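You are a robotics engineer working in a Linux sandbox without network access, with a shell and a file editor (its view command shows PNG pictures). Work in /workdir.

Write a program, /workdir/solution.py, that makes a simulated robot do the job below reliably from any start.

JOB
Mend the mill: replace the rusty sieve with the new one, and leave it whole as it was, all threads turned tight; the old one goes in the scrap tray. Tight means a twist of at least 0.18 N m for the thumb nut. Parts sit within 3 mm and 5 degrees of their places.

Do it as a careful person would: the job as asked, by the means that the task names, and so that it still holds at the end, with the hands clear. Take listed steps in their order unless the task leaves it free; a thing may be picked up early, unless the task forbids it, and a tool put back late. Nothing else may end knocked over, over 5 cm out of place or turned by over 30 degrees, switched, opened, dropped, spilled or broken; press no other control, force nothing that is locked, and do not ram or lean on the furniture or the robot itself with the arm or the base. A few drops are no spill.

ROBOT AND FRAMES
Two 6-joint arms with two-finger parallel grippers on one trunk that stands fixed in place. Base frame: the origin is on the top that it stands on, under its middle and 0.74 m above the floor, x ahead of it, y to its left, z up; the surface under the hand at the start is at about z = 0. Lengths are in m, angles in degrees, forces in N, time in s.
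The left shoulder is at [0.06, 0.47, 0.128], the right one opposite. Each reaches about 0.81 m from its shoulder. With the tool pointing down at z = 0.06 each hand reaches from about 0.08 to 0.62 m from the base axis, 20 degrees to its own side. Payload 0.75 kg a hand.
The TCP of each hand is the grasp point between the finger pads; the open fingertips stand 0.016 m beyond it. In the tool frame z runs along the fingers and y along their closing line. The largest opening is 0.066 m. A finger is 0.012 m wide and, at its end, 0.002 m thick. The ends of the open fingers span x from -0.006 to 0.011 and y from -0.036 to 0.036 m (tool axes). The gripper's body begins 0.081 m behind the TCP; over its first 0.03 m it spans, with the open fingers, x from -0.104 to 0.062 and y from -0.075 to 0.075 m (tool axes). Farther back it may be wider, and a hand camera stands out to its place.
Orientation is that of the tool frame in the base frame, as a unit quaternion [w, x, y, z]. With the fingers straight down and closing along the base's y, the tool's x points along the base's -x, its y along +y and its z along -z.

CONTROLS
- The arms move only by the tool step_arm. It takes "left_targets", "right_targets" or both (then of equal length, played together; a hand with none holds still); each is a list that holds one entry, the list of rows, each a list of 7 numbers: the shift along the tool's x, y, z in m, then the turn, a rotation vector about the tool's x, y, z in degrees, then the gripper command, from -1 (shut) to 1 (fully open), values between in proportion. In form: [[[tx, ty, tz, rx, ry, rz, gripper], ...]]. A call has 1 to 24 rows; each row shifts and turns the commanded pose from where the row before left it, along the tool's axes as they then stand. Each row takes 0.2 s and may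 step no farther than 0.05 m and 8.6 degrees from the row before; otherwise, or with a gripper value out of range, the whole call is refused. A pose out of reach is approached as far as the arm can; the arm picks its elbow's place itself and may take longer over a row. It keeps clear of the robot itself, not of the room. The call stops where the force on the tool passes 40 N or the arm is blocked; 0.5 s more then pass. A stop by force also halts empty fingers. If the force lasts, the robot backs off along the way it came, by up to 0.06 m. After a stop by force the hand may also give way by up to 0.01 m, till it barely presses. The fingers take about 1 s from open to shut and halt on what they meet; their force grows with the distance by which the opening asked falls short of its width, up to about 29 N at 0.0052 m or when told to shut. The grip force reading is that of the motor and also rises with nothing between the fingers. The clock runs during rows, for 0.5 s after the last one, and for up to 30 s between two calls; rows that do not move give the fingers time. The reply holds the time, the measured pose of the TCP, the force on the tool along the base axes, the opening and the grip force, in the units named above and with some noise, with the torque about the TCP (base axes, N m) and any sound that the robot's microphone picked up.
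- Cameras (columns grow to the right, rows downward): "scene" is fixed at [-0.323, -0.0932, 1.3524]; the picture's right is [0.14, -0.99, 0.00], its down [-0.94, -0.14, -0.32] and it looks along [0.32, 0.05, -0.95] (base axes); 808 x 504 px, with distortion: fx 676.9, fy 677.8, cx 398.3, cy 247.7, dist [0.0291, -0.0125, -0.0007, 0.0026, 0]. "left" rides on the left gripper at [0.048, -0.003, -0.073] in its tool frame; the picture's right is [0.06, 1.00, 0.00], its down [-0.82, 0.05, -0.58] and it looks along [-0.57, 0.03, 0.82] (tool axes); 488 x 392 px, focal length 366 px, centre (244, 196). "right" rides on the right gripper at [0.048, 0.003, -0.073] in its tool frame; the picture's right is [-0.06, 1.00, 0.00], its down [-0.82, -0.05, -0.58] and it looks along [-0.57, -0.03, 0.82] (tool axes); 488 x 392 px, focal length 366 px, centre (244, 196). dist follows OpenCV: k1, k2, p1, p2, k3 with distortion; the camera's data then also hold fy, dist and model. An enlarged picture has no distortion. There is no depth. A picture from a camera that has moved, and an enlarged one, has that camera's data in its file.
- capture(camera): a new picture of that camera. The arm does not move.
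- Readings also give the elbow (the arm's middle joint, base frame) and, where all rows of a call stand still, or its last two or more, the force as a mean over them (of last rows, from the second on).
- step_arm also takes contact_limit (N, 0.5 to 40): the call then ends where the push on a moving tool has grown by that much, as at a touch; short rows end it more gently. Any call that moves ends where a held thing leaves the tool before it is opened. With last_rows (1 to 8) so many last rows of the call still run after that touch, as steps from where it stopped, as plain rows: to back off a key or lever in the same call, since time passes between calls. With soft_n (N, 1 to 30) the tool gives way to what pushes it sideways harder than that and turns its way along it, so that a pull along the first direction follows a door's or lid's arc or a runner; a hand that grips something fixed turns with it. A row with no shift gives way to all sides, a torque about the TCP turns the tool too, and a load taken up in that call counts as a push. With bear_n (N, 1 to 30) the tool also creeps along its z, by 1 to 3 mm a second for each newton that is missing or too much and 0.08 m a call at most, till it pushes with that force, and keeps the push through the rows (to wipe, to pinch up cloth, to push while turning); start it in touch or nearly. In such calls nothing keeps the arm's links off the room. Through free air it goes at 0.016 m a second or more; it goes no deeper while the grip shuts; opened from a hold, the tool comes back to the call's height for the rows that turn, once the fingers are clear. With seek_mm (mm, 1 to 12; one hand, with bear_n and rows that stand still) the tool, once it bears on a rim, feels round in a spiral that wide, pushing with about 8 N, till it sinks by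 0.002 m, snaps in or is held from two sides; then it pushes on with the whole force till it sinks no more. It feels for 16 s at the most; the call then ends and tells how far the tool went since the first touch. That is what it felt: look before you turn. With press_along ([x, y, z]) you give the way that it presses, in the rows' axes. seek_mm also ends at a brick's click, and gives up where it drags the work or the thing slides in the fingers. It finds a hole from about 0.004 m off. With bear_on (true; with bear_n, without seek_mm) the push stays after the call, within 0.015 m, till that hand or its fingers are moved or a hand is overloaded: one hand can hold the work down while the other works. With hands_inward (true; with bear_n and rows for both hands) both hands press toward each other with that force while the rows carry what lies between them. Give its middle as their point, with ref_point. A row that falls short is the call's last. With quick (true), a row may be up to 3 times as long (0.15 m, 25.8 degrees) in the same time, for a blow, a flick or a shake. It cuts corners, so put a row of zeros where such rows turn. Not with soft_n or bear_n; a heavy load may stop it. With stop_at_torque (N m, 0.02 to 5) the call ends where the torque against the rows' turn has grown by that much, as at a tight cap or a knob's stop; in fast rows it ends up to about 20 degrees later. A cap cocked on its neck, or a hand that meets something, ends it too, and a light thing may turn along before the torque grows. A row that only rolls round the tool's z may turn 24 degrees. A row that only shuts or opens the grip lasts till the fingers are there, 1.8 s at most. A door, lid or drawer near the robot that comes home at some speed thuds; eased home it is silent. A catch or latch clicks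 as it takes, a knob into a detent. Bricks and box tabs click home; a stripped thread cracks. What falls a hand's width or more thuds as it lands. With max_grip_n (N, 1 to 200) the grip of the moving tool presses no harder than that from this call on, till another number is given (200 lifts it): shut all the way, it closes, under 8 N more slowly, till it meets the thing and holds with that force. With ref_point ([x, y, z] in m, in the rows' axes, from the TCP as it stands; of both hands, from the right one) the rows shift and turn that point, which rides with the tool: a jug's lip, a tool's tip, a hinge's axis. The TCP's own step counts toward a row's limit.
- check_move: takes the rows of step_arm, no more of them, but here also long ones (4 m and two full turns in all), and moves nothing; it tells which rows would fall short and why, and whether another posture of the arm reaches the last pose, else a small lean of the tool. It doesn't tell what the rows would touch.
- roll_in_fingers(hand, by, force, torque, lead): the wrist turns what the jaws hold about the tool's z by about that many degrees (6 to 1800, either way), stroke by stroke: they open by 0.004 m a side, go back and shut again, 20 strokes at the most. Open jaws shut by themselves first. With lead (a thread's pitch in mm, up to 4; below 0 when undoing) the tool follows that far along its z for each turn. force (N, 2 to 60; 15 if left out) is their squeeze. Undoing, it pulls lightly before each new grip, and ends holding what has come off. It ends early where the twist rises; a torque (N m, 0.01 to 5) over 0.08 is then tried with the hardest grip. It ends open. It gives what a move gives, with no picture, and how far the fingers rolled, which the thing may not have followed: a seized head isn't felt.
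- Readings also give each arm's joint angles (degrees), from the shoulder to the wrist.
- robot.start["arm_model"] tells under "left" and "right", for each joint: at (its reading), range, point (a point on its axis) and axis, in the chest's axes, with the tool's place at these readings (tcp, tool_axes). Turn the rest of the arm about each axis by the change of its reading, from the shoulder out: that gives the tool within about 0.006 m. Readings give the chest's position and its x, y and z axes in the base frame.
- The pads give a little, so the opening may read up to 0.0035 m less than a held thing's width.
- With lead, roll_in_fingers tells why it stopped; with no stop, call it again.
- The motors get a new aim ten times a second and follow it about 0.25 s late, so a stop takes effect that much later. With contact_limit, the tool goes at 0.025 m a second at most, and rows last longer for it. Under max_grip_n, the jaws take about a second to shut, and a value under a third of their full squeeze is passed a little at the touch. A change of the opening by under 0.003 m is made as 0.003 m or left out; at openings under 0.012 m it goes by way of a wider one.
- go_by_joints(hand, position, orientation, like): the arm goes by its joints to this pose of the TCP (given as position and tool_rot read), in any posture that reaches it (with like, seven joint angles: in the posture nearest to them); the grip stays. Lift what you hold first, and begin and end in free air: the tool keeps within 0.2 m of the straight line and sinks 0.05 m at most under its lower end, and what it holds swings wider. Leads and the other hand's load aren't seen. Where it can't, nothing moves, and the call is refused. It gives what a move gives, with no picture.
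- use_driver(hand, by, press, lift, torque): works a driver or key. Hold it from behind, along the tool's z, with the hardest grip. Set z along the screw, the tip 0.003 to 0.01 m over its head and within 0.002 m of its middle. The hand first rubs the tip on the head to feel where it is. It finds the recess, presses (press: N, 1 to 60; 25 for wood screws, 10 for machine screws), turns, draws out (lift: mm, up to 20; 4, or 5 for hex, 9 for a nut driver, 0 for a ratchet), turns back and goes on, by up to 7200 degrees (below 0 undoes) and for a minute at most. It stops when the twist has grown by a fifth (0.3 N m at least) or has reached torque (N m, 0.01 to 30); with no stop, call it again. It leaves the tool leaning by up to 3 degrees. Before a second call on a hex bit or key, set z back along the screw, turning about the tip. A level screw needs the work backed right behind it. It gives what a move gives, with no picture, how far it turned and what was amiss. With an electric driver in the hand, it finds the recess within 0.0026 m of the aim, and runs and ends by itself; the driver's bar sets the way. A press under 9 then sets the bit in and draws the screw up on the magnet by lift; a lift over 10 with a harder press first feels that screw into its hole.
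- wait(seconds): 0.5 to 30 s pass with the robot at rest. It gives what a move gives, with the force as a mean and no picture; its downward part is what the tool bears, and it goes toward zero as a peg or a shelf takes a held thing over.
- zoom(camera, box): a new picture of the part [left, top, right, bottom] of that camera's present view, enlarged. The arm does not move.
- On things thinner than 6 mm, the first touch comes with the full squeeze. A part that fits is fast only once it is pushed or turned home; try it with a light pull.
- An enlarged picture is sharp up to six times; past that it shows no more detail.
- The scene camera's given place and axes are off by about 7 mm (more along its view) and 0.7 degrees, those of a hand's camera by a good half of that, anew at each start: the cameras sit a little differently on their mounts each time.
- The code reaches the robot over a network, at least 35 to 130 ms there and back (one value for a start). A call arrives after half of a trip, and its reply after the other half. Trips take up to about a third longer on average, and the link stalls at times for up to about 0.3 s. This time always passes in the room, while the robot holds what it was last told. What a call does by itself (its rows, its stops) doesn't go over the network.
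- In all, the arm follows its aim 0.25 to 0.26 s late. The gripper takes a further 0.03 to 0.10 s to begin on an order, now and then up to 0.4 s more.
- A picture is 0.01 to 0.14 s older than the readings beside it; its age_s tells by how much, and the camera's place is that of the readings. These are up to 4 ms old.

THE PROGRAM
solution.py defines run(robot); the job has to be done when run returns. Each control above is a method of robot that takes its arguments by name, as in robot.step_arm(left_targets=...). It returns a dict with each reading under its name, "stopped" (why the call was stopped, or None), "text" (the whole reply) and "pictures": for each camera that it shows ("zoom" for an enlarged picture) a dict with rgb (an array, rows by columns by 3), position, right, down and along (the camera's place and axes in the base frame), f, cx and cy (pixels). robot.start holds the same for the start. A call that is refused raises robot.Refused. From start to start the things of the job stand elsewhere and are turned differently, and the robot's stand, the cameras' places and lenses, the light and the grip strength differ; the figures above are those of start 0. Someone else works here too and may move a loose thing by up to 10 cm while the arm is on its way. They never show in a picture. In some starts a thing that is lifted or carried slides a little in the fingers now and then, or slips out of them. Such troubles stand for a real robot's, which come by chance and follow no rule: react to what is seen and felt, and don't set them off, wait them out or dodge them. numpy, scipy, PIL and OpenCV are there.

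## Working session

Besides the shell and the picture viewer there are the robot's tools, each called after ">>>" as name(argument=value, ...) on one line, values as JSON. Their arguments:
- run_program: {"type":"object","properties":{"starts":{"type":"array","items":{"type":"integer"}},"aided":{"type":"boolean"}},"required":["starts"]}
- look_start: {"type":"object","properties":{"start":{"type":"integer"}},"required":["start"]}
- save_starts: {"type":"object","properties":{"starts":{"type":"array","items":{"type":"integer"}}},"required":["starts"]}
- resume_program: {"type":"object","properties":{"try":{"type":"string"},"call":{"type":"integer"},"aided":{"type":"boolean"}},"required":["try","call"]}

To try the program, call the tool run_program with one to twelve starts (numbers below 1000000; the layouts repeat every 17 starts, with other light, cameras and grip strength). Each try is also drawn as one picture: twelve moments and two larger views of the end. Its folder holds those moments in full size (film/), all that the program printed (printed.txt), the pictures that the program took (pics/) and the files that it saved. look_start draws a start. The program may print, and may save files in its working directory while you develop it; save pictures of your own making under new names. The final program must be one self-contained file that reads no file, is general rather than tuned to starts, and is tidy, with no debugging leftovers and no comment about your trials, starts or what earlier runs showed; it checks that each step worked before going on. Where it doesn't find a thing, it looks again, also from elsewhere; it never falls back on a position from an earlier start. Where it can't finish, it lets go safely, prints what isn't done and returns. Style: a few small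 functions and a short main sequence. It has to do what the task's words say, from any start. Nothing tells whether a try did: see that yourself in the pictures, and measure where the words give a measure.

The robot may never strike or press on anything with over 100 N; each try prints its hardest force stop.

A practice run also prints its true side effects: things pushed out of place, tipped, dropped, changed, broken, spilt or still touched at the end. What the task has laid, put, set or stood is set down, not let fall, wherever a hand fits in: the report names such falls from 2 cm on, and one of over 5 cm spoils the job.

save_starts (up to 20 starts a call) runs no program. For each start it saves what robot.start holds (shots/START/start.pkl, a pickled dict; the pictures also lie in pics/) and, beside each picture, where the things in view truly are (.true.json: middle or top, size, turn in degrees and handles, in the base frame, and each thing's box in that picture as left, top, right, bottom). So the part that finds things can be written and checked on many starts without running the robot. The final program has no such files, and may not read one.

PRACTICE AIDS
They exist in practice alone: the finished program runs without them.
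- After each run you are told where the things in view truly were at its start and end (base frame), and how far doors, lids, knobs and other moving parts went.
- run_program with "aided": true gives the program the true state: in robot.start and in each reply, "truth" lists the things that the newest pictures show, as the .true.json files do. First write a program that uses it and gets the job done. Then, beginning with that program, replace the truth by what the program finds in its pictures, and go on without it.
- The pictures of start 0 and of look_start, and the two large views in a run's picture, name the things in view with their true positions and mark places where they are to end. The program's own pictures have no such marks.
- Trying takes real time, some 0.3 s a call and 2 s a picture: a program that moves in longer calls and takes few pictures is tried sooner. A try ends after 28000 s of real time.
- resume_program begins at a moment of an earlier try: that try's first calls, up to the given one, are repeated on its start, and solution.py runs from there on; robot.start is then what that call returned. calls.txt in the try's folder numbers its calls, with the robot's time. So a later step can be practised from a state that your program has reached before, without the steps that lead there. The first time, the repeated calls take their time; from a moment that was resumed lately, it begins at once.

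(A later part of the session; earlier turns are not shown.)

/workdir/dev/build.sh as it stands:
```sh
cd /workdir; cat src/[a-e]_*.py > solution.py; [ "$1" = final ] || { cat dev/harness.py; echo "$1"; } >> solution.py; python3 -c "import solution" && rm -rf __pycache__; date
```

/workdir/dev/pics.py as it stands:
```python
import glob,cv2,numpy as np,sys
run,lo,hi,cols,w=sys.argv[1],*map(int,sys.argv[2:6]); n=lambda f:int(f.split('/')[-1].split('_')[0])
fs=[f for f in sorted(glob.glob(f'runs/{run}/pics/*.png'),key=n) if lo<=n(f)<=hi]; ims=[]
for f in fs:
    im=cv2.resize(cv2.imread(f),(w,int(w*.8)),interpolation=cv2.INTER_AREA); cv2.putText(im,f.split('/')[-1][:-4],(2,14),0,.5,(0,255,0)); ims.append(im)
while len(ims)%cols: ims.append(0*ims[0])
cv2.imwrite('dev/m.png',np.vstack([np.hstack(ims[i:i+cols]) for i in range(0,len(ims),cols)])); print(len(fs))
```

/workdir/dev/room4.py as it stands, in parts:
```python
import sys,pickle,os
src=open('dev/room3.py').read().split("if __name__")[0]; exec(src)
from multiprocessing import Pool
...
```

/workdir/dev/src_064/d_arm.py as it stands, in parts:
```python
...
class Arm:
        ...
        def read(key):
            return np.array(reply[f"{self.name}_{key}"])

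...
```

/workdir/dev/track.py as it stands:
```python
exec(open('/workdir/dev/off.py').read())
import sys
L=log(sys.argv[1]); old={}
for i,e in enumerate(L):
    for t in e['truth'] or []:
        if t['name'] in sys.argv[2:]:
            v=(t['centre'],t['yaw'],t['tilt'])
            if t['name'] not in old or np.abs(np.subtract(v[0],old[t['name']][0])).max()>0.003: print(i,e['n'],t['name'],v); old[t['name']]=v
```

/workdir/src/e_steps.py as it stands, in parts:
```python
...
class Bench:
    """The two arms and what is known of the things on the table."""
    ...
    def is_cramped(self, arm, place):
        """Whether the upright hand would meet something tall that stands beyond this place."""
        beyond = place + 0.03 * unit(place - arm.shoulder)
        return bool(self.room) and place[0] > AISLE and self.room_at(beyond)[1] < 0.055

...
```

View /workdir/dev/m.png

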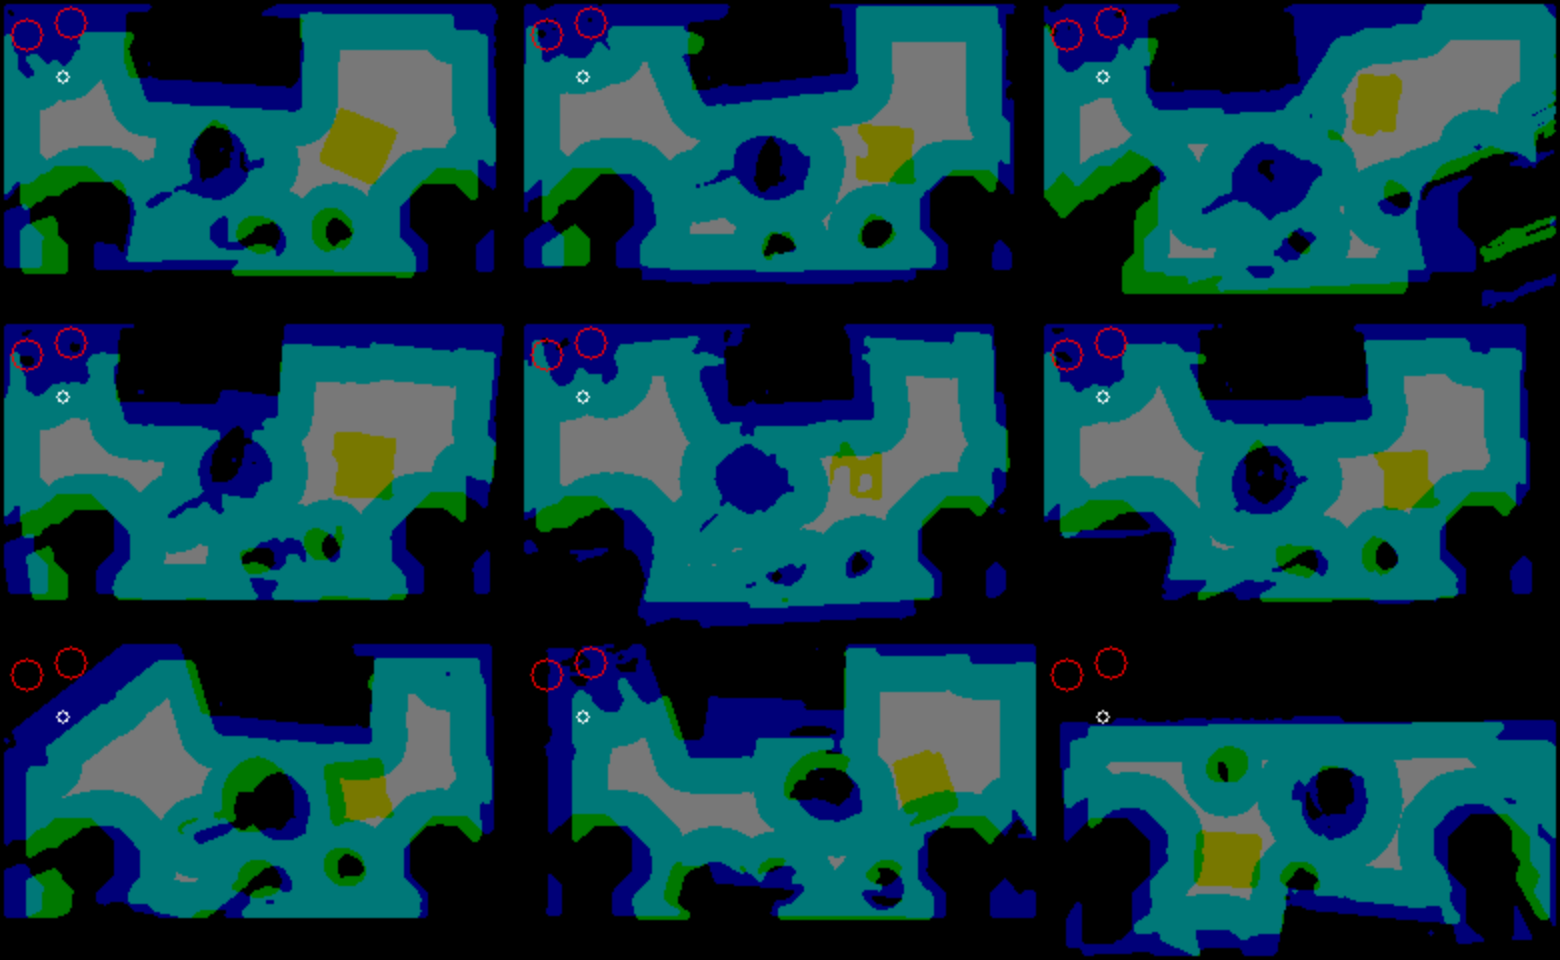

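```bash
cd /workdir && mkdir -p dev/oldcache && mv dev/cache_* dev/oldcache/ && python3 dev/room4.py > dev/after.txt; diff dev/before.txt dev/after.txt | grep '^>'; python3 - <<'E'
import pickle,glob,numpy as np
exec(open('dev/room3.py').read().split("if __name")[0])
for f in sorted(glob.glob('dev/cache_*')):
    o=[]
    for g in (f.replace('dev/','dev/oldcache/'),f):
        b=Bench.__new__(Bench); r,b.ground,b.room,P,h=pickle.load(open(g,'rb'))
        arm=types.SimpleNamespace(shoulder=np.array([.06,.47*np.sign(P[0][1]),0]))
        o.append(('%.3f'%((b.room[1]>.09).sum()*25e-6),[int(b.is_cramped(arm,p)) for p in P]))
    print(r[9:],o,np.round(P[2][:2],2),np.round(P[0][:2],2))
E
```

```text
> 204  0 265, 280 lo143 hi130 m126 g  0 | 320, 425 lo135 hi128 m273 g155 | 395, 360 lo132 hi121 m248 g 99
> 205  1 290,-360 lo100 hi105 m108 g  0 | 190,-260 lo124 hi 93 m 92 g141 |  85,-225 lo118 hi 90 m 90 g111
> 206  2 275, 335 lo144 hi126 m127 g  0 | 310, 485 lo145 hi130 m260 g154 |  80, 185 lo 88 hi 81 m 79 g246
> 207  3 250, 260 lo172 hi126 m130 g  0 | 335, 390 lo178 hi128 m267 g155 | 305, 470 lo140 hi136 m302 g 85
> 208  4 315, 275 lo140 hi127 m127 g  0 | 315, 430 lo159 hi127 m249 g155 | 320, 505 lo135 hi106 m305 g 75
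> 209  5 275, 290 lo165 hi129 m127 g  0 | 425, 325 lo125 hi130 m252 g154 | 325, 440 lo155 hi129 m243 g152
> 210  6 280, 360 lo128 hi127 m132 g  0 | 300, 515 lo125 hi125 m273 g156 |  80, 215 lo134 hi 82 m 91 g247
> 211  7 245, 300 lo145 hi131 m128 g  0 | 320, 435 lo165 hi134 m274 g154 | 300, 515 lo125 hi125 m326 g 82
> 213  9 235, 305 lo130 hi117 m122 g  0 | 325, 430 lo131 hi129 m266 g154 | 295, 515 lo121 hi120 m311 g 90
> 214 10 230, 265 lo140 hi129 m127 g  0 | 385, 295 lo155 hi127 m232 g158 | 345, 370 lo165 hi158 m270 g 85
> 215 11 200, 270 lo132 hi128 m126 g  0 | 335, 345 lo121 hi127 m276 g154 | 300, 425 lo145 hi151 m301 g 87
> 216 12 210, 250 lo142 hi119 m116 g  0 | 305, 455 lo103 hi126 m311 g226 | 320, 530 lo110 hi110 m376 g 76
> 217 13 230, 300 lo137 hi125 m121 g  0 | 305, 470 lo135 hi128 m290 g186 | 280, 540 lo100 hi100 m334 g 74
> 219 15 235, 280 lo131 hi126 m128 g  0 | 385, 310 lo173 hi121 m203 g153 | 330, 395 lo125 hi116 m258 g101
> 220 16 220, 255 lo165 hi127 m127 g  0 | 305, 445 lo140 hi126 m321 g208 | 290, 525 lo115 hi115 m379 g 81
> 221  0 255, 290 lo151 hi127 m127 g  0 | 320, 430 lo145 hi131 m278 g154 | 395, 340 lo107 hi115 m227 g117
> 222  1 290,-385 lo 97 hi109 m112 g  0 | 185,-275 lo141 hi 92 m 90 g152 |  85,-245 lo135 hi 98 m 90 g104
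> 223  2 285, 375 lo139 hi130 m154 g  0 | 315, 520 lo120 hi115 m283 g148 | 250, 235 lo131 hi 75 m 75 g144
> 224  3 255, 280 lo134 hi128 m127 g  0 | 330, 410 lo126 hi114 m257 g150 | 385, 360 lo130 hi102 m265 g 74
> 225  4 250, 290 lo133 hi131 m126 g  0 | 405, 305 lo134 hi130 m211 g156 | 330, 420 lo129 hi117 m262 g137
> 226  5 265, 280 lo142 hi130 m127 g  0 | 410, 335 lo135 hi131 m255 g155 | 300, 430 lo147 hi156 m224 g145
> 227  6 320, 400 lo130 hi128 m190 g  0 |  80, 210 lo131 hi 84 m 82 g306 | 260, 230 lo122 hi 75 m 75 g180
> 228  7 265, 295 lo136 hi127 m127 g  0 | 330, 435 lo155 hi135 m268 g154 | 300, 515 lo125 hi125 m317 g 85
> 229  8 305,-410 lo104 hi138 m305 g  0 | 450,-385 lo105 hi104 m350 g147 | 105,-170 lo 36 hi 57 m 64 g312
> 230  9 290, 395 lo117 hi128 m221 g  0 | 220, 275 lo105 hi104 m 96 g139 | 310, 535 lo105 hi103 m332 g141
> 231 10 230, 260 lo160 hi129 m127 g  0 | 385, 290 lo152 hi129 m231 g158 | 345, 365 lo169 hi155 m269 g 85
> 233 12 305, 495 lo110 hi128 m328 g  0 | 225, 255 lo112 hi104 m116 g253 | 245, 200 lo116 hi 73 m 72 g 59
> 234 13 220, 295 lo130 hi116 m113 g  0 | 305, 455 lo137 hi129 m283 g181 | 290, 530 lo110 hi110 m335 g 76
> 236 15 255, 295 lo179 hi145 m126 g  0 | 310, 440 lo158 hi131 m279 g155 | 405, 305 lo180 hi115 m197 g150
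> 237 16 220, 250 lo173 hi131 m128 g  0 | 305, 460 lo140 hi127 m336 g227 | 275, 390 lo120 hi 98 m262 g 76
> 238  0 245, 295 lo160 hi135 m127 g  0 | 310, 435 lo166 hi128 m279 g154 | 380, 355 lo114 hi113 m238 g106
> 239  1 285,-370 lo110 hi109 m112 g  0 |  90,-240 lo135 hi100 m 97 g234 | 190,-270 lo135 hi 95 m 98 g104
204 [('0.119', [0, 0, 0]), ('0.115', [0, 0, 0])] [ 0.04 -0.2 ] [ 0.22 -0.28]
205 [('0.067', [0, 0, 0]), ('0.063', [0, 0, 0])] [0.27 0.18] [0.04 0.18]
206 [('0.127', [0, 0, 0]), ('0.112', [0, 0, 0])] [ 0.04 -0.2 ] [ 0.24 -0.25]
207 [('0.113', [0, 0, 0]), ('0.109', [0, 0, 0])] [ 0.01 -0.21] [ 0.21 -0.19]
208 [('0.122', [0, 0, 0]), ('0.118', [0, 0, 0])] [ 0.02 -0.23] [ 0.24 -0.23]
209 [('0.113', [0, 0, 0]), ('0.109', [0, 0, 0])] [ 0.05 -0.17] [ 0.25 -0.19]
210 [('0.113', [0, 0, 0]), ('0.107', [0, 0, 0])] [ 0.03 -0.17] [ 0.22 -0.19]
211 [('0.122', [0, 0, 0]), ('0.111', [0, 0, 0])] [ 0.02 -0.24] [ 0.21 -0.27]
212 [('0.086', [0, 0, 0]), ('0.082', [0, 0, 0])] [ 0.03 -0.2 ] [ 0.22 -0.24]
213 [('0.122', [0, 0, 0]), ('0.117', [0, 0, 0])] [ 0.02 -0.18] [ 0.23 -0.24]
214 [('0.101', [0, 0, 0]), ('0.096', [0, 0, 0])] [ 0.01 -0.14] [ 0.22 -0.2 ]
215 [('0.132', [0, 0, 0]), ('0.128', [0, 0, 0])] [ 0.07 -0.22] [ 0.24 -0.26]
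216 [('0.100', [0, 0, 0]), ('0.087', [0, 0, 0])] [ 0.11 -0.26] [ 0.32 -0.21]
217 [('0.129', [0, 0, 1]), ('0.125', [0, 0, 1])] [ 0.45 -0.  ] [ 0.23 -0.26]
218 [('0.127', [0, 0, 0]), ('0.123', [0, 0, 0])] [-0.02 -0.28] [ 0.22 -0.36]
219 [('0.115', [0, 0, 0]), ('0.106', [0, 0, 0])] [ 0.02 -0.2 ] [ 0.23 -0.23]
220 [('0.120', [0, 0, 0]), ('0.117', [0, 0, 0])] [ 0.07 -0.25] [ 0.28 -0.24]
221 [('0.122', [0, 0, 0]), ('0.113', [0, 0, 0])] [ 0.03 -0.19] [ 0.21 -0.27]
222 [('0.069', [0, 0, 0]), ('0.064', [0, 0, 0])] [0.27 0.16] [0.04 0.16]
223 [('0.136', [0, 0, 0]), ('0.125', [0, 0, 0])] [ 0.04 -0.19] [ 0.23 -0.23]
224 [('0.090', [0, 0, 0]), ('0.076', [0, 0, 0])] [ 0.02 -0.19] [ 0.22 -0.17]
225 [('0.112', [0, 0, 0]), ('0.108', [0, 0, 0])] [ 0.01 -0.23] [ 0.22 -0.23]
226 [('0.135', [0, 0, 0]), ('0.120', [0, 0, 0])] [ 0.03 -0.17] [ 0.23 -0.19]
227 [('0.099', [0, 0, 0]), ('0.086', [0, 0, 0])] [ 0.03 -0.16] [ 0.22 -0.19]
228 [('0.130', [0, 0, 0]), ('0.119', [0, 0, 0])] [ 0.03 -0.24] [ 0.22 -0.27]
229 [('0.093', [0, 0, 0]), ('0.091', [0, 0, 0])] [ 0.02 -0.21] [ 0.21 -0.24]
230 [('0.132', [0, 0, 0]), ('0.124', [0, 0, 0])] [ 0.02 -0.19] [ 0.23 -0.25]
231 [('0.096', [0, 0, 0]), ('0.091', [0, 0, 0])] [ 0.01 -0.15] [ 0.22 -0.2 ]
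232 [('0.121', [0, 0, 0]), ('0.114', [0, 0, 0])] [ 0.08 -0.2 ] [ 0.25 -0.25]
233 [('0.129', [0, 0, 0]), ('0.109', [0, 0, 0])] [ 0.13 -0.26] [ 0.34 -0.21]
234 [('0.127', [0, 0, 0]), ('0.125', [0, 0, 0])] [ 0.05 -0.17] [ 0.23 -0.26]
235 [('0.115', [0, 0, 0]), ('0.110', [0, 0, 0])] [-0.01 -0.27] [ 0.22 -0.35]
236 [('0.132', [0, 0, 0]), ('0.121', [0, 0, 0])] [ 0.02 -0.18] [ 0.23 -0.21]
237 [('0.131', [0, 0, 0]), ('0.124', [0, 0, 0])] [ 0.07 -0.25] [ 0.28 -0.24]
238 [('0.131', [0, 0, 0]), ('0.125', [0, 0, 0])] [ 0.01 -0.19] [ 0.2  -0.27]
239 [('0.059', [0, 0, 0]), ('0.055', [0, 0, 0])] [0.28 0.17] [0.04 0.18]
```

```bash
cd /workdir && awk 'length>110' src/*.py; sh dev/build.sh "
LASTSTEP=2; MAXTRIES=4; MAXPICS=170
_fs=free_spot
def free_spot(bench,arm,part,*a,**k):
    if part is NUT and bench.is_mounted(NUT): return np.array([0.407,0.49,arm.table])
    return _fs(bench,arm,part,*a,**k)
_mr=map_room
def map_room(bench):
    _mr(bench)
    if bench.places[MILL][1]>0.055:
        near=span(bench.ground-[0.43,0.49,0])<0.05; bench.room[1][near]=0.088; say('BLIND TO JARS')
def again(bench):
    arm=bench.fitter; pick(bench,arm,NUT); set_down(bench,arm,_fs(bench,arm,NUT),0); bench.states[NUT]=ON_TABLE
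STEPS[2:]=[('again',again)]
"; python3 dev/pics.py 064_start229 340 760 10 150
```

```text
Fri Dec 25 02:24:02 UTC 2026
61
```

>>> run_program(starts=[230,228,234], aided=true)

```text
start 230: the program ran to its end; ended at 667 s after 573 calls; force stops 0; side effects: none; picture: runs/065_start230/film.png
truly, at the start (base frame, m): food mill bowl middle [0.18, 0.14, 0.046], turned -83.0 degrees; new sieve middle [0.012, -0.18, 0.012], turned -96.0 degrees; paddle crank middle [0.182, 0.078, 0.088], turned -103.0 degrees; brass collar middle [0.187, 0.091, 0.076], turned -83.0 degrees; thumb nut middle [0.187, 0.091, 0.091], turned -83.0 degrees; rusty sieve middle [0.187, 0.091, 0.048], turned -83.0 degrees; scrap top [0.219, -0.243, 0.004], turned -113.0 degrees; food mill leaflet middle [0.468, 0.115, 0.133], turned -93.0 degrees; scrap tray middle [0.219, -0.243, 0.011], turned -113.0 degrees; canning jar middle [0.54, 0.47, 0.059], turned -76.0 degrees
truly, at the end (base frame, m): food mill bowl middle [0.18, 0.139, 0.046], turned -83.0 degrees; new sieve middle [0.012, -0.18, 0.012], turned -96.0 degrees; paddle crank middle [0.231, 0.284, 0.048], turned -68.0 degrees; brass collar middle [0.327, 0.419, 0.006], turned -34.0 degrees; thumb nut middle [0.296, 0.506, 0.01], turned 139.0 degrees; rusty sieve middle [0.187, 0.09, 0.048], turned -83.0 degrees; scrap top [0.219, -0.243, 0.004], turned -113.0 degrees; canning jar middle [0.51, 0.58, 0.059], turned -101.0 degrees; canning jar middle [0.54, 0.47, 0.059], turned -76.0 degrees; scrap tray middle [0.219, -0.243, 0.011], turned -113.0 degrees; food mill leaflet middle [0.468, 0.115, 0.133], turned -93.0 degrees

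start 228: the program ran to its end; ended at 664 s after 584 calls; force stops 0; side effects: none; picture: runs/065_start228/film.png
truly, at the start (base frame, m): food mill bowl middle [0.19, 0.076, 0.046], turned -101.0 degrees; new sieve middle [0.02, -0.232, 0.012], turned -75.0 degrees; paddle crank middle [0.174, 0.016, 0.088], turned -121.0 degrees; thumb nut middle [0.182, 0.027, 0.091], turned -101.0 degrees; rusty sieve middle [0.182, 0.027, 0.048], turned -101.0 degrees; scrap top [0.207, -0.268, 0.004], turned -94.0 degrees; food mill leaflet middle [0.471, 0.029, 0.133], turned -83.0 degrees; scrap tray middle [0.207, -0.268, 0.011], turned -94.0 degrees
truly, at the end (base frame, m): food mill bowl middle [0.189, 0.072, 0.046], turned -101.0 degrees; new sieve middle [0.02, -0.232, 0.012], turned -75.0 degrees; paddle crank middle [0.26, 0.285, 0.048], turned -63.0 degrees; brass collar middle [0.323, 0.437, 0.006], turned -27.0 degrees; thumb nut middle [0.397, 0.363, 0.01], turned -47.0 degrees; rusty sieve middle [0.18, 0.024, 0.048], turned -101.0 degrees; scrap top [0.207, -0.268, 0.004], turned -94.0 degrees; canning jar middle [0.54, 0.47, 0.059], turned -76.0 degrees; canning jar middle [0.51, 0.58, 0.059], turned -101.0 degrees; scrap tray middle [0.207, -0.268, 0.011], turned -94.0 degrees; food mill leaflet middle [0.471, 0.029, 0.133], turned -83.0 degrees

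start 234: the program ran to its end; ended at 516 s after 481 calls; force stops 0; side effects: none; picture: runs/065_start234/film.png
truly, at the start (base frame, m): food mill bowl middle [0.216, 0.112, 0.046], turned -80.0 degrees; new sieve middle [0.044, -0.167, 0.012], turned -105.0 degrees; paddle crank middle [0.222, 0.05, 0.088], turned -100.0 degrees; brass collar middle [0.226, 0.064, 0.076], turned -80.0 degrees; thumb nut middle [0.226, 0.064, 0.091], turned -80.0 degrees; rusty sieve middle [0.226, 0.064, 0.048], turned -80.0 degrees; scrap top [0.227, -0.261, 0.004], turned -92.0 degrees; food mill leaflet middle [0.486, 0.159, 0.133], turned -92.0 degrees; scrap tray middle [0.227, -0.261, 0.011], turned -92.0 degrees; canning jar middle [0.54, 0.47, 0.059], turned -76.0 degrees
truly, at the end (base frame, m): food mill bowl middle [0.217, 0.111, 0.046], turned -78.0 degrees; new sieve middle [0.044, -0.167, 0.012], turned -105.0 degrees; paddle crank middle [0.234, 0.286, 0.048], turned -55.0 degrees; brass collar middle [0.302, 0.453, 0.006], turned -29.0 degrees; thumb nut middle [0.286, 0.529, 0.01], turned -99.0 degrees; rusty sieve middle [0.228, 0.063, 0.048], turned -78.0 degrees; scrap top [0.227, -0.261, 0.004], turned -92.0 degrees; canning jar middle [0.51, 0.58, 0.059], turned -101.0 degrees; canning jar middle [0.544, 0.47, 0.059], turned -77.0 degrees; scrap tray middle [0.227, -0.261, 0.011], turned -92.0 degrees; food mill leaflet middle [0.486, 0.159, 0.133], turned -92.0 degrees
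```

View /workdir/dev/m.png

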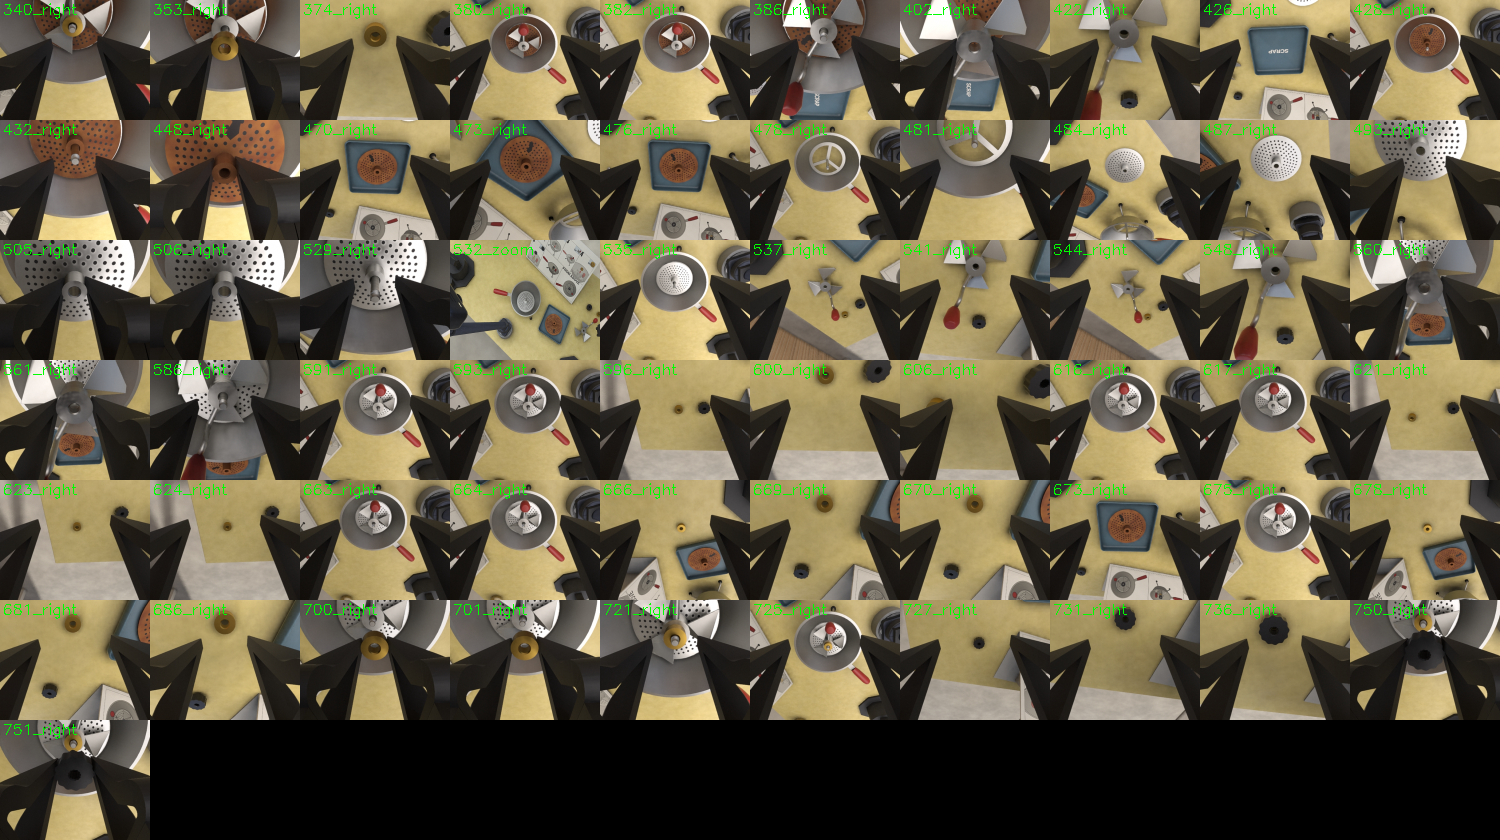

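```bash
cd /workdir; for s in 230 228 234; do echo == $s; grep -h "BLIND\|Mishap\|< approach\|CRASH\|CUT\|ATTEMPT" runs/065_start$s/printed.txt | cut -c1-200; done; sed -n '/ATTEMPT 2/,$p' runs/065_start234/printed.txt | grep "sink\|hold" | cut -c1-700; sed -n '/ATTEMPT 2/,$p' runs/065_start230/printed.txt | grep "sink\|hold" | cut -c1-500 | head -3
```

```text
== 230
   0.0 #0 ATTEMPT 0 1
 114.0 #105 . BLIND TO JARS
 114.0 #105 ATTEMPT 1 1
 502.2 #435 ATTEMPT 2 1
Mishap: the left hand does not get to its place.
 526.4 #458 ATTEMPT 2 2
 568.6 #491 . . < approach left thumb nut [410.3 490.8  12.7] [-107.7  -19.1  994. ] None = 5 25 6.255
 666.7 #573 ATTEMPT 3 1
 666.7 #573 CUT SHORT
== 228
   0.0 #0 ATTEMPT 0 1
  94.9 #89 ATTEMPT 1 1
 502.6 #442 ATTEMPT 2 1
Mishap: there is no room for the hand over the thumb nut.
 509.2 #448 ATTEMPT 2 2
 518.5 #458 . . < approach left thumb nut [408.9 491.5  11.1] [   0.    0. 1000.] None = 5 25 0
Mishap: the thumb nut is not where it was.
 591.0 #519 ATTEMPT 2 2
 663.8 #584 ATTEMPT 3 1
 663.8 #584 CUT SHORT
== 234
   0.0 #0 ATTEMPT 0 1
  85.1 #89 . BLIND TO JARS
  85.1 #89 ATTEMPT 1 1
 390.1 #364 ATTEMPT 2 1
Mishap: the left hand does not get to its place.
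 410.2 #385 ATTEMPT 2 2
 425.9 #400 . . < approach left thumb nut [412.3 490.4  11.6] [   0.    0. 1000.] None = 5 25 0
 515.6 #481 ATTEMPT 3 1
 515.6 #481 CUT SHORT
 410.2 #385 . < sink left [412.3 491.5  19.3] = None 2.1,-0.0,24.9|7,5 0.9,-0.0,13.2|7,5 -0.6,0.0,5.6|7,6 -0.2,-0.2,3.0|6,6 -0.1,-0.2,2.9|8,8 1.1,0.2,2.3|9,10 2.2,-0.0,2.0|11,11 2.2,0.2,2.1|13,14 2.3,0.6,2.0|15,16
 437.8 #411 . . < sink left [409.9 490.2  22.6] = None 1.8,-0.8,55.9|7,6 -0.2,-0.4,43.8|7,7 1.8,0.2,32.1|10,6 -0.2,-0.2,18.8|7,6 -0.2,-0.2,9.0|7,7 0.4,-0.2,4.2|7,7 0.2,-0.4,2.8|8,7 0.5,-0.2,0.4|8,7
 459.8 #430 . . . < sink left [290.  532.4  22.6] = None 0.7,0.1,51.9|4,6 -0.3,-0.4,39.7|4,6 -0.2,0.1,28.3|4,6 0.5,0.1,15.6|4,4 0.9,0.9,8.3|4,6 -0.3,-0.2,3.8|4,6 -0.2,0.2,1.6|3,6 -0.3,-0.2,0.9|5,6 -0.5,-0.2,0.0|6,14 -0.3,-0.1,-0.2|8,20
 495.9 #462 . < sink left [289.8 530.2  19.4] = None 1.3,-0.5,21.5|4,7 1.1,0.4,10.6|4,6 -0.4,0.5,5.6|5,6 0.2,0.3,2.0|4,6 0.3,-0.3,-0.3|4,6
 511.6 #477 . < sink left [290.2 530.1  19.8] = None 1.6,-0.3,53.5|4,6 1.0,-0.0,40.7|4,6 0.3,0.0,29.1|4,6 0.7,-1.6,16.4|4,6 0.8,-0.3,7.9|4,6 -0.5,0.3,4.1|4,7 -0.4,0.3,1.4|4,5 0.1,0.2,0.5|5,5 0.3,0.1,-1.1|5,8 0.5,0.1,-1.2|7,18
 526.4 #458 . < sink left [409.9 489.   19.1] = None 1.9,0.5,23.1|7,5 -0.5,0.5,10.2|7,5 0.3,-0.4,5.6|7,5 0.5,-0.4,2.9|7,5 0.8,-0.3,2.3|9,8 1.5,-0.3,1.8|10,10 1.5,-0.0,1.7|12,10 1.5,0.2,1.6|14,12 1.4,0.2,1.7|15,14 1.4,-0.3,1.7|17,14 1.4,-0.3,1.7|19,19
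 583.1 #502 . . < sink left [407.9 490.6  23.8] = None 1.4,0.7,53.2|7,6 0.7,-0.0,41.5|7,6 0.2,-0.2,29.0|7,7 -0.4,0.1,17.5|7,7 0.3,0.2,8.1|7,6 0.2,-0.3,4.6|7,7 -0.1,-0.2,1.7|7,7 -0.2,-0.3,-0.2|7,7
 604.0 #520 . . . < sink left [298.9 504.8  22.9] = None 1.0,0.1,51.3|5,7 0.2,-0.2,39.6|4,7 0.5,1.0,28.2|4,8 0.7,0.8,15.6|4,7 1.0,0.4,8.3|4,7 0.1,-0.3,3.6|4,7 -0.6,0.3,1.8|4,7 0.7,0.4,1.4|6,12 1.6,0.7,1.2|7,19
```

```bash
cd /workdir && python3 dev/track.py 065_start228 "thumb nut" | tail -6; sh dev/build.sh final && cp solution.py dev/solution_066.py && rm -rf dev/src_066 && cp -r src dev/src_066; grep -n "open(\|pickle\|truth\|harness\|say(" solution.py; python3 - <<'E'
import ast,re
s=open('/workdir/solution.py').read(); t=ast.parse(s)
names=[n.name for n in ast.walk(t) if isinstance(n,(ast.FunctionDef,ast.ClassDef))]+[x.id for n in t.body if isinstance(n,ast.Assign) for tg in n.targets for x in ast.walk(tg) if isinstance(x,ast.Name)]
print('unused:',[n for n in names if len(re.findall(r'\b'+n+r'\b',s))<2])
print(max((n.end_lineno-n.lineno+1,n.name) for n in ast.walk(t) if isinstance(n,ast.FunctionDef)))
E
```

```text
51 232 thumb nut ([0.18, 0.024, 0.097], -7.0, 0)
60 333 thumb nut ([0.18, 0.022, 0.113], -66.0, 1)
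61 355 thumb nut ([0.412, 0.487, 0.01], 32.0, 0)
79 500 thumb nut ([0.399, 0.359, 0.01], -64.0, 0)
87 519 thumb nut ([0.348, 0.329, 0.01], -63.0, 0)
88 529 thumb nut ([0.333, 0.32, 0.01], -64.0, 0)
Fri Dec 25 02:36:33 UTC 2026
unused: []
(25, 'fit_outline')
```

>>> run_program(starts=[240,241,242,243,244,245,246,247,248,249,250,251])

```text
start 240: the program ran to its end; ended at 925 s after 854 calls; force stops 0; side effects: none; picture: runs/066_start240/film.png
truly, at the start (base frame, m): food mill bowl middle [0.207, 0.104, 0.046], turned -104.0 degrees; new sieve middle [0.045, -0.201, 0.012], turned -122.0 degrees; paddle crank middle [0.186, 0.045, 0.088], turned -124.0 degrees; thumb nut middle [0.195, 0.056, 0.091], turned -104.0 degrees; rusty sieve middle [0.195, 0.056, 0.048], turned -104.0 degrees; scrap top [0.242, -0.245, 0.004], turned -73.0 degrees; food mill leaflet middle [0.464, 0.045, 0.133], turned -93.0 degrees; scrap tray middle [0.242, -0.245, 0.011], turned -73.0 degrees; canning jar middle [0.54, 0.47, 0.059], turned -76.0 degrees
truly, at the end (base frame, m): food mill bowl middle [0.205, 0.096, 0.046], turned -103.0 degrees; new sieve middle [0.195, 0.047, 0.048], turned -115.0 degrees; paddle crank middle [0.184, 0.037, 0.088], turned -126.0 degrees; brass collar middle [0.194, 0.048, 0.076], turned -97.0 degrees; thumb nut middle [0.194, 0.048, 0.091], turned -15.0 degrees; rusty sieve middle [0.243, -0.245, 0.016], turned -127.0 degrees; scrap top [0.243, -0.245, 0.004], turned -73.0 degrees; canning jar middle [0.54, 0.47, 0.059], turned -76.0 degrees; scrap tray middle [0.243, -0.245, 0.011], turned -73.0 degrees
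The mill is mended.

start 241: the program ran to its end; ended at 796 s after 708 calls; force stops 0; side effects: none; picture: runs/066_start241/film.png
truly, at the start (base frame, m): food mill bowl middle [0.192, 0.084, 0.046], turned -93.0 degrees; new sieve middle [0.009, -0.202, 0.012], turned -96.0 degrees; paddle crank middle [0.184, 0.023, 0.088], turned -113.0 degrees; thumb nut middle [0.191, 0.035, 0.091], turned -93.0 degrees; rusty sieve middle [0.191, 0.035, 0.048], turned -93.0 degrees; scrap top [0.209, -0.186, 0.004], turned -79.0 degrees; food mill leaflet middle [0.469, 0.018, 0.133], turned -100.0 degrees; scrap tray middle [0.209, -0.186, 0.011], turned -79.0 degrees
truly, at the end (base frame, m): food mill bowl middle [0.198, 0.082, 0.046], turned -92.0 degrees; new sieve middle [0.197, 0.033, 0.048], turned -82.0 degrees; paddle crank middle [0.19, 0.021, 0.088], turned -111.0 degrees; brass collar middle [0.196, 0.033, 0.076], turned -98.0 degrees; thumb nut middle [0.197, 0.033, 0.091], turned -49.0 degrees; rusty sieve middle [0.213, -0.184, 0.016], turned -99.0 degrees; scrap top [0.209, -0.186, 0.004], turned -79.0 degrees; scrap tray middle [0.209, -0.186, 0.011], turned -79.0 degrees
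The mill is mended.

start 242: the program ran to its end; ended at 952 s after 878 calls; force stops 0; side effects: none; picture: runs/066_start242/film.png
truly, at the start (base frame, m): food mill bowl middle [0.21, 0.118, 0.046], turned -88.0 degrees; new sieve middle [0.021, -0.238, 0.012], turned -76.0 degrees; paddle crank middle [0.207, 0.056, 0.088], turned -108.0 degrees; thumb nut middle [0.213, 0.069, 0.091], turned -88.0 degrees; rusty sieve middle [0.213, 0.069, 0.048], turned -88.0 degrees; scrap top [0.234, -0.237, 0.004], turned -54.0 degrees; food mill leaflet middle [0.494, -0.037, 0.133], turned -91.0 degrees; scrap tray middle [0.234, -0.237, 0.011], turned -54.0 degrees; canning jar middle [0.54, 0.47, 0.059], turned -76.0 degrees
truly, at the end (base frame, m): food mill bowl middle [0.212, 0.115, 0.046], turned -88.0 degrees; new sieve middle [0.214, 0.066, 0.048], turned -83.0 degrees; paddle crank middle [0.209, 0.053, 0.088], turned -109.0 degrees; brass collar middle [0.215, 0.066, 0.076], turned -169.0 degrees; thumb nut middle [0.215, 0.066, 0.091], turned 15.0 degrees; rusty sieve middle [0.234, -0.234, 0.016], turned -101.0 degrees; scrap top [0.234, -0.237, 0.004], turned -54.0 degrees; canning jar middle [0.51, 0.58, 0.059], turned -101.0 degrees; canning jar middle [0.54, 0.47, 0.059], turned -76.0 degrees; scrap tray middle [0.234, -0.237, 0.011], turned -54.0 degrees
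Mishap: the brass collar is not where it was.
The mill is mended.

start 243: the program ran to its end; ended at 910 s after 837 calls; force stops 0; side effects: none; picture: runs/066_start243/film.png
truly, at the start (base frame, m): food mill bowl middle [0.19, 0.113, 0.046], turned -100.0 degrees; new sieve middle [0.034, -0.176, 0.012], turned -125.0 degrees; paddle crank middle [0.174, 0.053, 0.088], turned -120.0 degrees; brass collar middle [0.182, 0.064, 0.076], turned -100.0 degrees; thumb nut middle [0.182, 0.064, 0.091], turned -100.0 degrees; rusty sieve middle [0.182, 0.064, 0.048], turned -100.0 degrees; scrap top [0.241, -0.196, 0.004], turned -63.0 degrees; food mill leaflet middle [0.473, -0.012, 0.133], turned -89.0 degrees; scrap tray middle [0.241, -0.196, 0.011], turned -63.0 degrees; canning jar middle [0.54, 0.47, 0.059], turned -76.0 degrees
truly, at the end (base frame, m): food mill bowl middle [0.192, 0.096, 0.046], turned -98.0 degrees; new sieve middle [0.187, 0.046, 0.048], turned -102.0 degrees; paddle crank middle [0.179, 0.035, 0.088], turned -117.0 degrees; brass collar middle [0.186, 0.046, 0.076], turned -100.0 degrees; thumb nut middle [0.186, 0.047, 0.091], turned -95.0 degrees; rusty sieve middle [0.242, -0.195, 0.016], turned -112.0 degrees; scrap top [0.241, -0.196, 0.004], turned -63.0 degrees; canning jar middle [0.54, 0.47, 0.059], turned -76.0 degrees; scrap tray middle [0.241, -0.196, 0.011], turned -63.0 degrees
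The mill is mended.

start 244: the program ran to its end; ended at 923 s after 860 calls; force stops 0; side effects: none; picture: runs/066_start244/film.png
truly, at the start (base frame, m): food mill bowl middle [0.201, 0.096, 0.046], turned -111.0 degrees; new sieve middle [0.026, -0.171, 0.012], turned -88.0 degrees; paddle crank middle [0.174, 0.04, 0.088], turned -131.0 degrees; thumb nut middle [0.185, 0.049, 0.091], turned -111.0 degrees; rusty sieve middle [0.185, 0.049, 0.048], turned -111.0 degrees; scrap top [0.213, -0.194, 0.004], turned -97.0 degrees; food mill leaflet middle [0.478, 0.065, 0.133], turned -85.0 degrees; scrap tray middle [0.213, -0.194, 0.011], turned -97.0 degrees; canning jar middle [0.54, 0.47, 0.059], turned -76.0 degrees
truly, at the end (base frame, m): food mill bowl middle [0.199, 0.087, 0.046], turned -113.0 degrees; new sieve middle [0.181, 0.041, 0.048], turned -60.0 degrees; paddle crank middle [0.169, 0.033, 0.088], turned -133.0 degrees; brass collar middle [0.181, 0.041, 0.076], turned -111.0 degrees; thumb nut middle [0.181, 0.041, 0.091], turned -109.0 degrees; rusty sieve middle [0.213, -0.193, 0.016], turned -126.0 degrees; scrap top [0.213, -0.194, 0.004], turned -97.0 degrees; canning jar middle [0.51, 0.58, 0.059], turned -101.0 degrees; canning jar middle [0.54, 0.47, 0.059], turned -76.0 degrees; scrap tray middle [0.213, -0.194, 0.011], turned -97.0 degrees
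The mill is mended.

start 245: the program ran to its end; ended at 1008 s after 865 calls; force stops 0; side effects: none; picture: runs/066_start245/film.png
truly, at the start (base frame, m): food mill bowl middle [0.19, 0.076, 0.046], turned -101.0 degrees; new sieve middle [0.02, -0.232, 0.012], turned -75.0 degrees; paddle crank middle [0.174, 0.016, 0.088], turned -121.0 degrees; thumb nut middle [0.182, 0.027, 0.091], turned -101.0 degrees; rusty sieve middle [0.182, 0.027, 0.048], turned -101.0 degrees; scrap top [0.207, -0.268, 0.004], turned -94.0 degrees; food mill leaflet middle [0.471, 0.03, 0.133], turned -83.0 degrees; scrap tray middle [0.207, -0.268, 0.011], turned -94.0 degrees
truly, at the end (base frame, m): food mill bowl middle [0.191, 0.072, 0.046], turned -102.0 degrees; new sieve middle [0.182, 0.024, 0.048], turned -84.0 degrees; paddle crank middle [0.173, 0.013, 0.088], turned -120.0 degrees; brass collar middle [0.182, 0.023, 0.076], turned -100.0 degrees; thumb nut middle [0.182, 0.024, 0.091], turned -105.0 degrees; rusty sieve middle [0.209, -0.267, 0.016], turned -119.0 degrees; scrap top [0.207, -0.268, 0.004], turned -94.0 degrees; canning jar middle [0.51, 0.58, 0.059], turned -101.0 degrees; scrap tray middle [0.207, -0.268, 0.011], turned -94.0 degrees; canning jar middle [0.54, 0.47, 0.059], turned -76.0 degrees
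The mill is mended.

start 246: the program ran to its end; ended at 877 s after 767 calls; force stops 0; side effects: none; picture: runs/066_start246/film.png
truly, at the start (base frame, m): food mill bowl middle [0.189, 0.027, 0.046], turned -94.0 degrees; new sieve middle [0.028, -0.201, 0.012], turned -95.0 degrees; paddle crank middle [0.179, -0.034, 0.088], turned -114.0 degrees; thumb nut middle [0.186, -0.022, 0.091], turned -94.0 degrees; rusty sieve middle [0.186, -0.022, 0.048], turned -94.0 degrees; scrap top [0.217, -0.237, 0.004], turned -81.0 degrees; canning jar middle [0.54, 0.47, 0.059], turned -76.0 degrees; canning jar middle [0.51, 0.58, 0.059], turned -101.0 degrees; scrap tray middle [0.217, -0.237, 0.011], turned -81.0 degrees; food mill leaflet middle [0.494, -0.067, 0.133], turned -95.0 degrees
truly, at the end (base frame, m): food mill bowl middle [0.192, 0.025, 0.046], turned -93.0 degrees; new sieve middle [0.191, -0.025, 0.048], turned -84.0 degrees; paddle crank middle [0.183, -0.037, 0.088], turned -114.0 degrees; brass collar middle [0.191, -0.025, 0.076], turned -85.0 degrees; thumb nut middle [0.191, -0.024, 0.091], turned -53.0 degrees; rusty sieve middle [0.216, -0.237, 0.016], turned -104.0 degrees; scrap top [0.217, -0.237, 0.004], turned -81.0 degrees; canning jar middle [0.51, 0.58, 0.059], turned -101.0 degrees; canning jar middle [0.54, 0.47, 0.059], turned -76.0 degrees; scrap tray middle [0.217, -0.237, 0.011], turned -81.0 degrees
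The mill is mended.

start 247: the program ran to its end; ended at 2422 s after 2383 calls; force stops 0; side effects: none; picture: runs/066_start247/film.png
truly, at the start (base frame, m): food mill bowl middle [0.18, 0.14, 0.046], turned -83.0 degrees; new sieve middle [0.011, -0.18, 0.012], turned -96.0 degrees; paddle crank middle [0.183, 0.078, 0.088], turned -103.0 degrees; thumb nut middle [0.187, 0.091, 0.091], turned -83.0 degrees; rusty sieve middle [0.187, 0.091, 0.048], turned -83.0 degrees; scrap top [0.219, -0.243, 0.004], turned -113.0 degrees; food mill leaflet middle [0.468, 0.115, 0.133], turned -93.0 degrees; scrap tray middle [0.219, -0.243, 0.011], turned -113.0 degrees; canning jar middle [0.54, 0.47, 0.059], turned -76.0 degrees
truly, at the end (base frame, m): food mill bowl middle [0.18, 0.139, 0.046], turned -83.0 degrees; new sieve middle [-0.015, -0.095, 0.012], turned -91.0 degrees; paddle crank middle [0.228, 0.286, 0.048], turned -58.0 degrees; brass collar middle [0.297, 0.434, 0.006], turned -23.0 degrees; thumb nut middle [0.317, 0.511, 0.01], turned -40.0 degrees; rusty sieve middle [0.22, -0.241, 0.016], turned -103.0 degrees; scrap top [0.219, -0.243, 0.004], turned -113.0 degrees; scrap tray middle [0.219, -0.243, 0.011], turned -113.0 degrees; food mill leaflet middle [0.468, 0.115, 0.133], turned -93.0 degrees
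Mishap: the new sieve is not where it was.
Mishap: the right hand does not get to its place.
Mishap: the right hand does not get to its place.
Mishap: the right hand does not get to its place.
Mishap: the right hand does not get to its place.
Mishap: the right hand does not get to its place.
Mishap: the right hand does not get to its place.
Mishap: the right hand does not get to its place.
Mishap: the right hand does not get to its place.
Mishap: the right hand does not get to its place.
Mishap: the right hand does not get to its place.
Mishap: the right hand does not get to its place.
Mishap: the right hand does not get to its place.
Not done: put the mill together with the new sieve and tighten the nut.

start 248: the program ran to its end; ended at 945 s after 851 calls; force stops 0; side effects: none; picture: runs/066_start248/film.png
truly, at the start (base frame, m): food mill bowl middle [0.163, 0.092, 0.046], turned -92.0 degrees; new sieve middle [0.005, -0.152, 0.012], turned -91.0 degrees; paddle crank middle [0.156, 0.03, 0.088], turned -112.0 degrees; thumb nut middle [0.163, 0.042, 0.091], turned -92.0 degrees; rusty sieve middle [0.163, 0.042, 0.048], turned -92.0 degrees; scrap top [0.21, -0.209, 0.004], turned -83.0 degrees; food mill leaflet middle [0.448, -0.065, 0.133], turned -97.0 degrees; scrap tray middle [0.21, -0.209, 0.011], turned -83.0 degrees
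truly, at the end (base frame, m): food mill bowl middle [0.164, 0.081, 0.046], turned -91.0 degrees; new sieve middle [0.165, 0.032, 0.048], turned -35.0 degrees; paddle crank middle [0.157, 0.019, 0.088], turned -113.0 degrees; brass collar middle [0.164, 0.031, 0.076], turned -96.0 degrees; thumb nut middle [0.164, 0.032, 0.091], turned 28.0 degrees; rusty sieve middle [0.213, -0.211, 0.016], turned -109.0 degrees; scrap top [0.21, -0.209, 0.004], turned -83.0 degrees; scrap tray middle [0.21, -0.209, 0.011], turned -83.0 degrees
The mill is mended.

start 249: the program ran to its end; ended at 1163 s after 994 calls; force stops 0; side effects: none; picture: runs/066_start249/film.png
truly, at the start (base frame, m): food mill bowl middle [0.17, 0.072, 0.046], turned -91.0 degrees; new sieve middle [0.073, -0.208, 0.012], turned -76.0 degrees; paddle crank middle [0.164, 0.01, 0.088], turned -111.0 degrees; thumb nut middle [0.171, 0.022, 0.091], turned -91.0 degrees; rusty sieve middle [0.171, 0.022, 0.048], turned -91.0 degrees; scrap top [0.241, -0.252, 0.004], turned -87.0 degrees; food mill leaflet middle [0.454, 0.032, 0.133], turned -85.0 degrees; scrap tray middle [0.241, -0.252, 0.011], turned -87.0 degrees
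truly, at the end (base frame, m): food mill bowl middle [0.176, 0.073, 0.046], turned -81.0 degrees; new sieve middle [0.184, 0.025, 0.048], turned -28.0 degrees; paddle crank middle [0.18, 0.011, 0.088], turned -104.0 degrees; brass collar middle [0.185, 0.024, 0.076], turned -149.0 degrees; thumb nut middle [0.185, 0.025, 0.091], turned 41.0 degrees; rusty sieve middle [0.239, -0.25, 0.016], turned -108.0 degrees; scrap top [0.241, -0.252, 0.004], turned -87.0 degrees; scrap tray middle [0.241, -0.252, 0.011], turned -87.0 degrees
Mishap: the new sieve is not where it was.
Mishap: the brass collar slipped from the fingers.
The mill is mended.

start 250: the program ran to its end; ended at 973 s after 862 calls; force stops 0; side effects: none; picture: runs/066_start250/film.png
truly, at the start (base frame, m): food mill bowl middle [0.159, 0.111, 0.046], turned -90.0 degrees; new sieve middle [0.116, -0.245, 0.012], turned -119.0 degrees; paddle crank middle [0.153, 0.049, 0.088], turned -110.0 degrees; thumb nut middle [0.16, 0.062, 0.091], turned -90.0 degrees; rusty sieve middle [0.16, 0.062, 0.048], turned -90.0 degrees; scrap top [0.326, -0.193, 0.004], turned -96.0 degrees; food mill leaflet middle [0.453, 0.179, 0.133], turned -87.0 degrees; scrap tray middle [0.326, -0.193, 0.011], turned -96.0 degrees
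truly, at the end (base frame, m): food mill bowl middle [0.161, 0.11, 0.046], turned -87.0 degrees; new sieve middle [0.164, 0.06, 0.048], turned -122.0 degrees; paddle crank middle [0.158, 0.049, 0.088], turned -111.0 degrees; brass collar middle [0.165, 0.06, 0.076], turned -98.0 degrees; thumb nut middle [0.164, 0.06, 0.091], turned -104.0 degrees; rusty sieve middle [0.328, -0.19, 0.016], turned -113.0 degrees; scrap top [0.326, -0.193, 0.004], turned -96.0 degrees; canning jar middle [0.54, 0.47, 0.059], turned -76.0 degrees; scrap tray middle [0.326, -0.193, 0.011], turned -96.0 degrees; food mill leaflet middle [0.453, 0.179, 0.133], turned -87.0 degrees
Mishap: the thumb nut has shifted in the fingers.
The mill is mended.

start 251: the program ran to its end; ended at 883 s after 799 calls; force stops 0; side effects: none; picture: runs/066_start251/film.png
truly, at the start (base frame, m): food mill bowl middle [0.216, 0.112, 0.046], turned -80.0 degrees; new sieve middle [0.044, -0.167, 0.012], turned -105.0 degrees; paddle crank middle [0.222, 0.05, 0.088], turned -100.0 degrees; thumb nut middle [0.226, 0.063, 0.091], turned -80.0 degrees; rusty sieve middle [0.226, 0.063, 0.048], turned -80.0 degrees; scrap top [0.227, -0.261, 0.004], turned -92.0 degrees; food mill leaflet middle [0.486, 0.159, 0.133], turned -92.0 degrees; scrap tray middle [0.227, -0.261, 0.011], turned -92.0 degrees
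truly, at the end (base frame, m): food mill bowl middle [0.221, 0.11, 0.046], turned -79.0 degrees; new sieve middle [0.232, 0.062, 0.048], turned -116.0 degrees; paddle crank middle [0.227, 0.048, 0.088], turned -101.0 degrees; brass collar middle [0.232, 0.062, 0.076], turned -88.0 degrees; thumb nut middle [0.231, 0.062, 0.091], turned 50.0 degrees; rusty sieve middle [0.228, -0.259, 0.016], turned -107.0 degrees; scrap top [0.227, -0.261, 0.004], turned -92.0 degrees; canning jar middle [0.51, 0.58, 0.059], turned -101.0 degrees; scrap tray middle [0.227, -0.261, 0.011], turned -92.0 degrees; canning jar middle [0.54, 0.47, 0.059], turned -76.0 degrees; food mill leaflet middle [0.486, 0.159, 0.133], turned -92.0 degrees
Mishap: the new sieve is not where it was.
The mill is mended.
```

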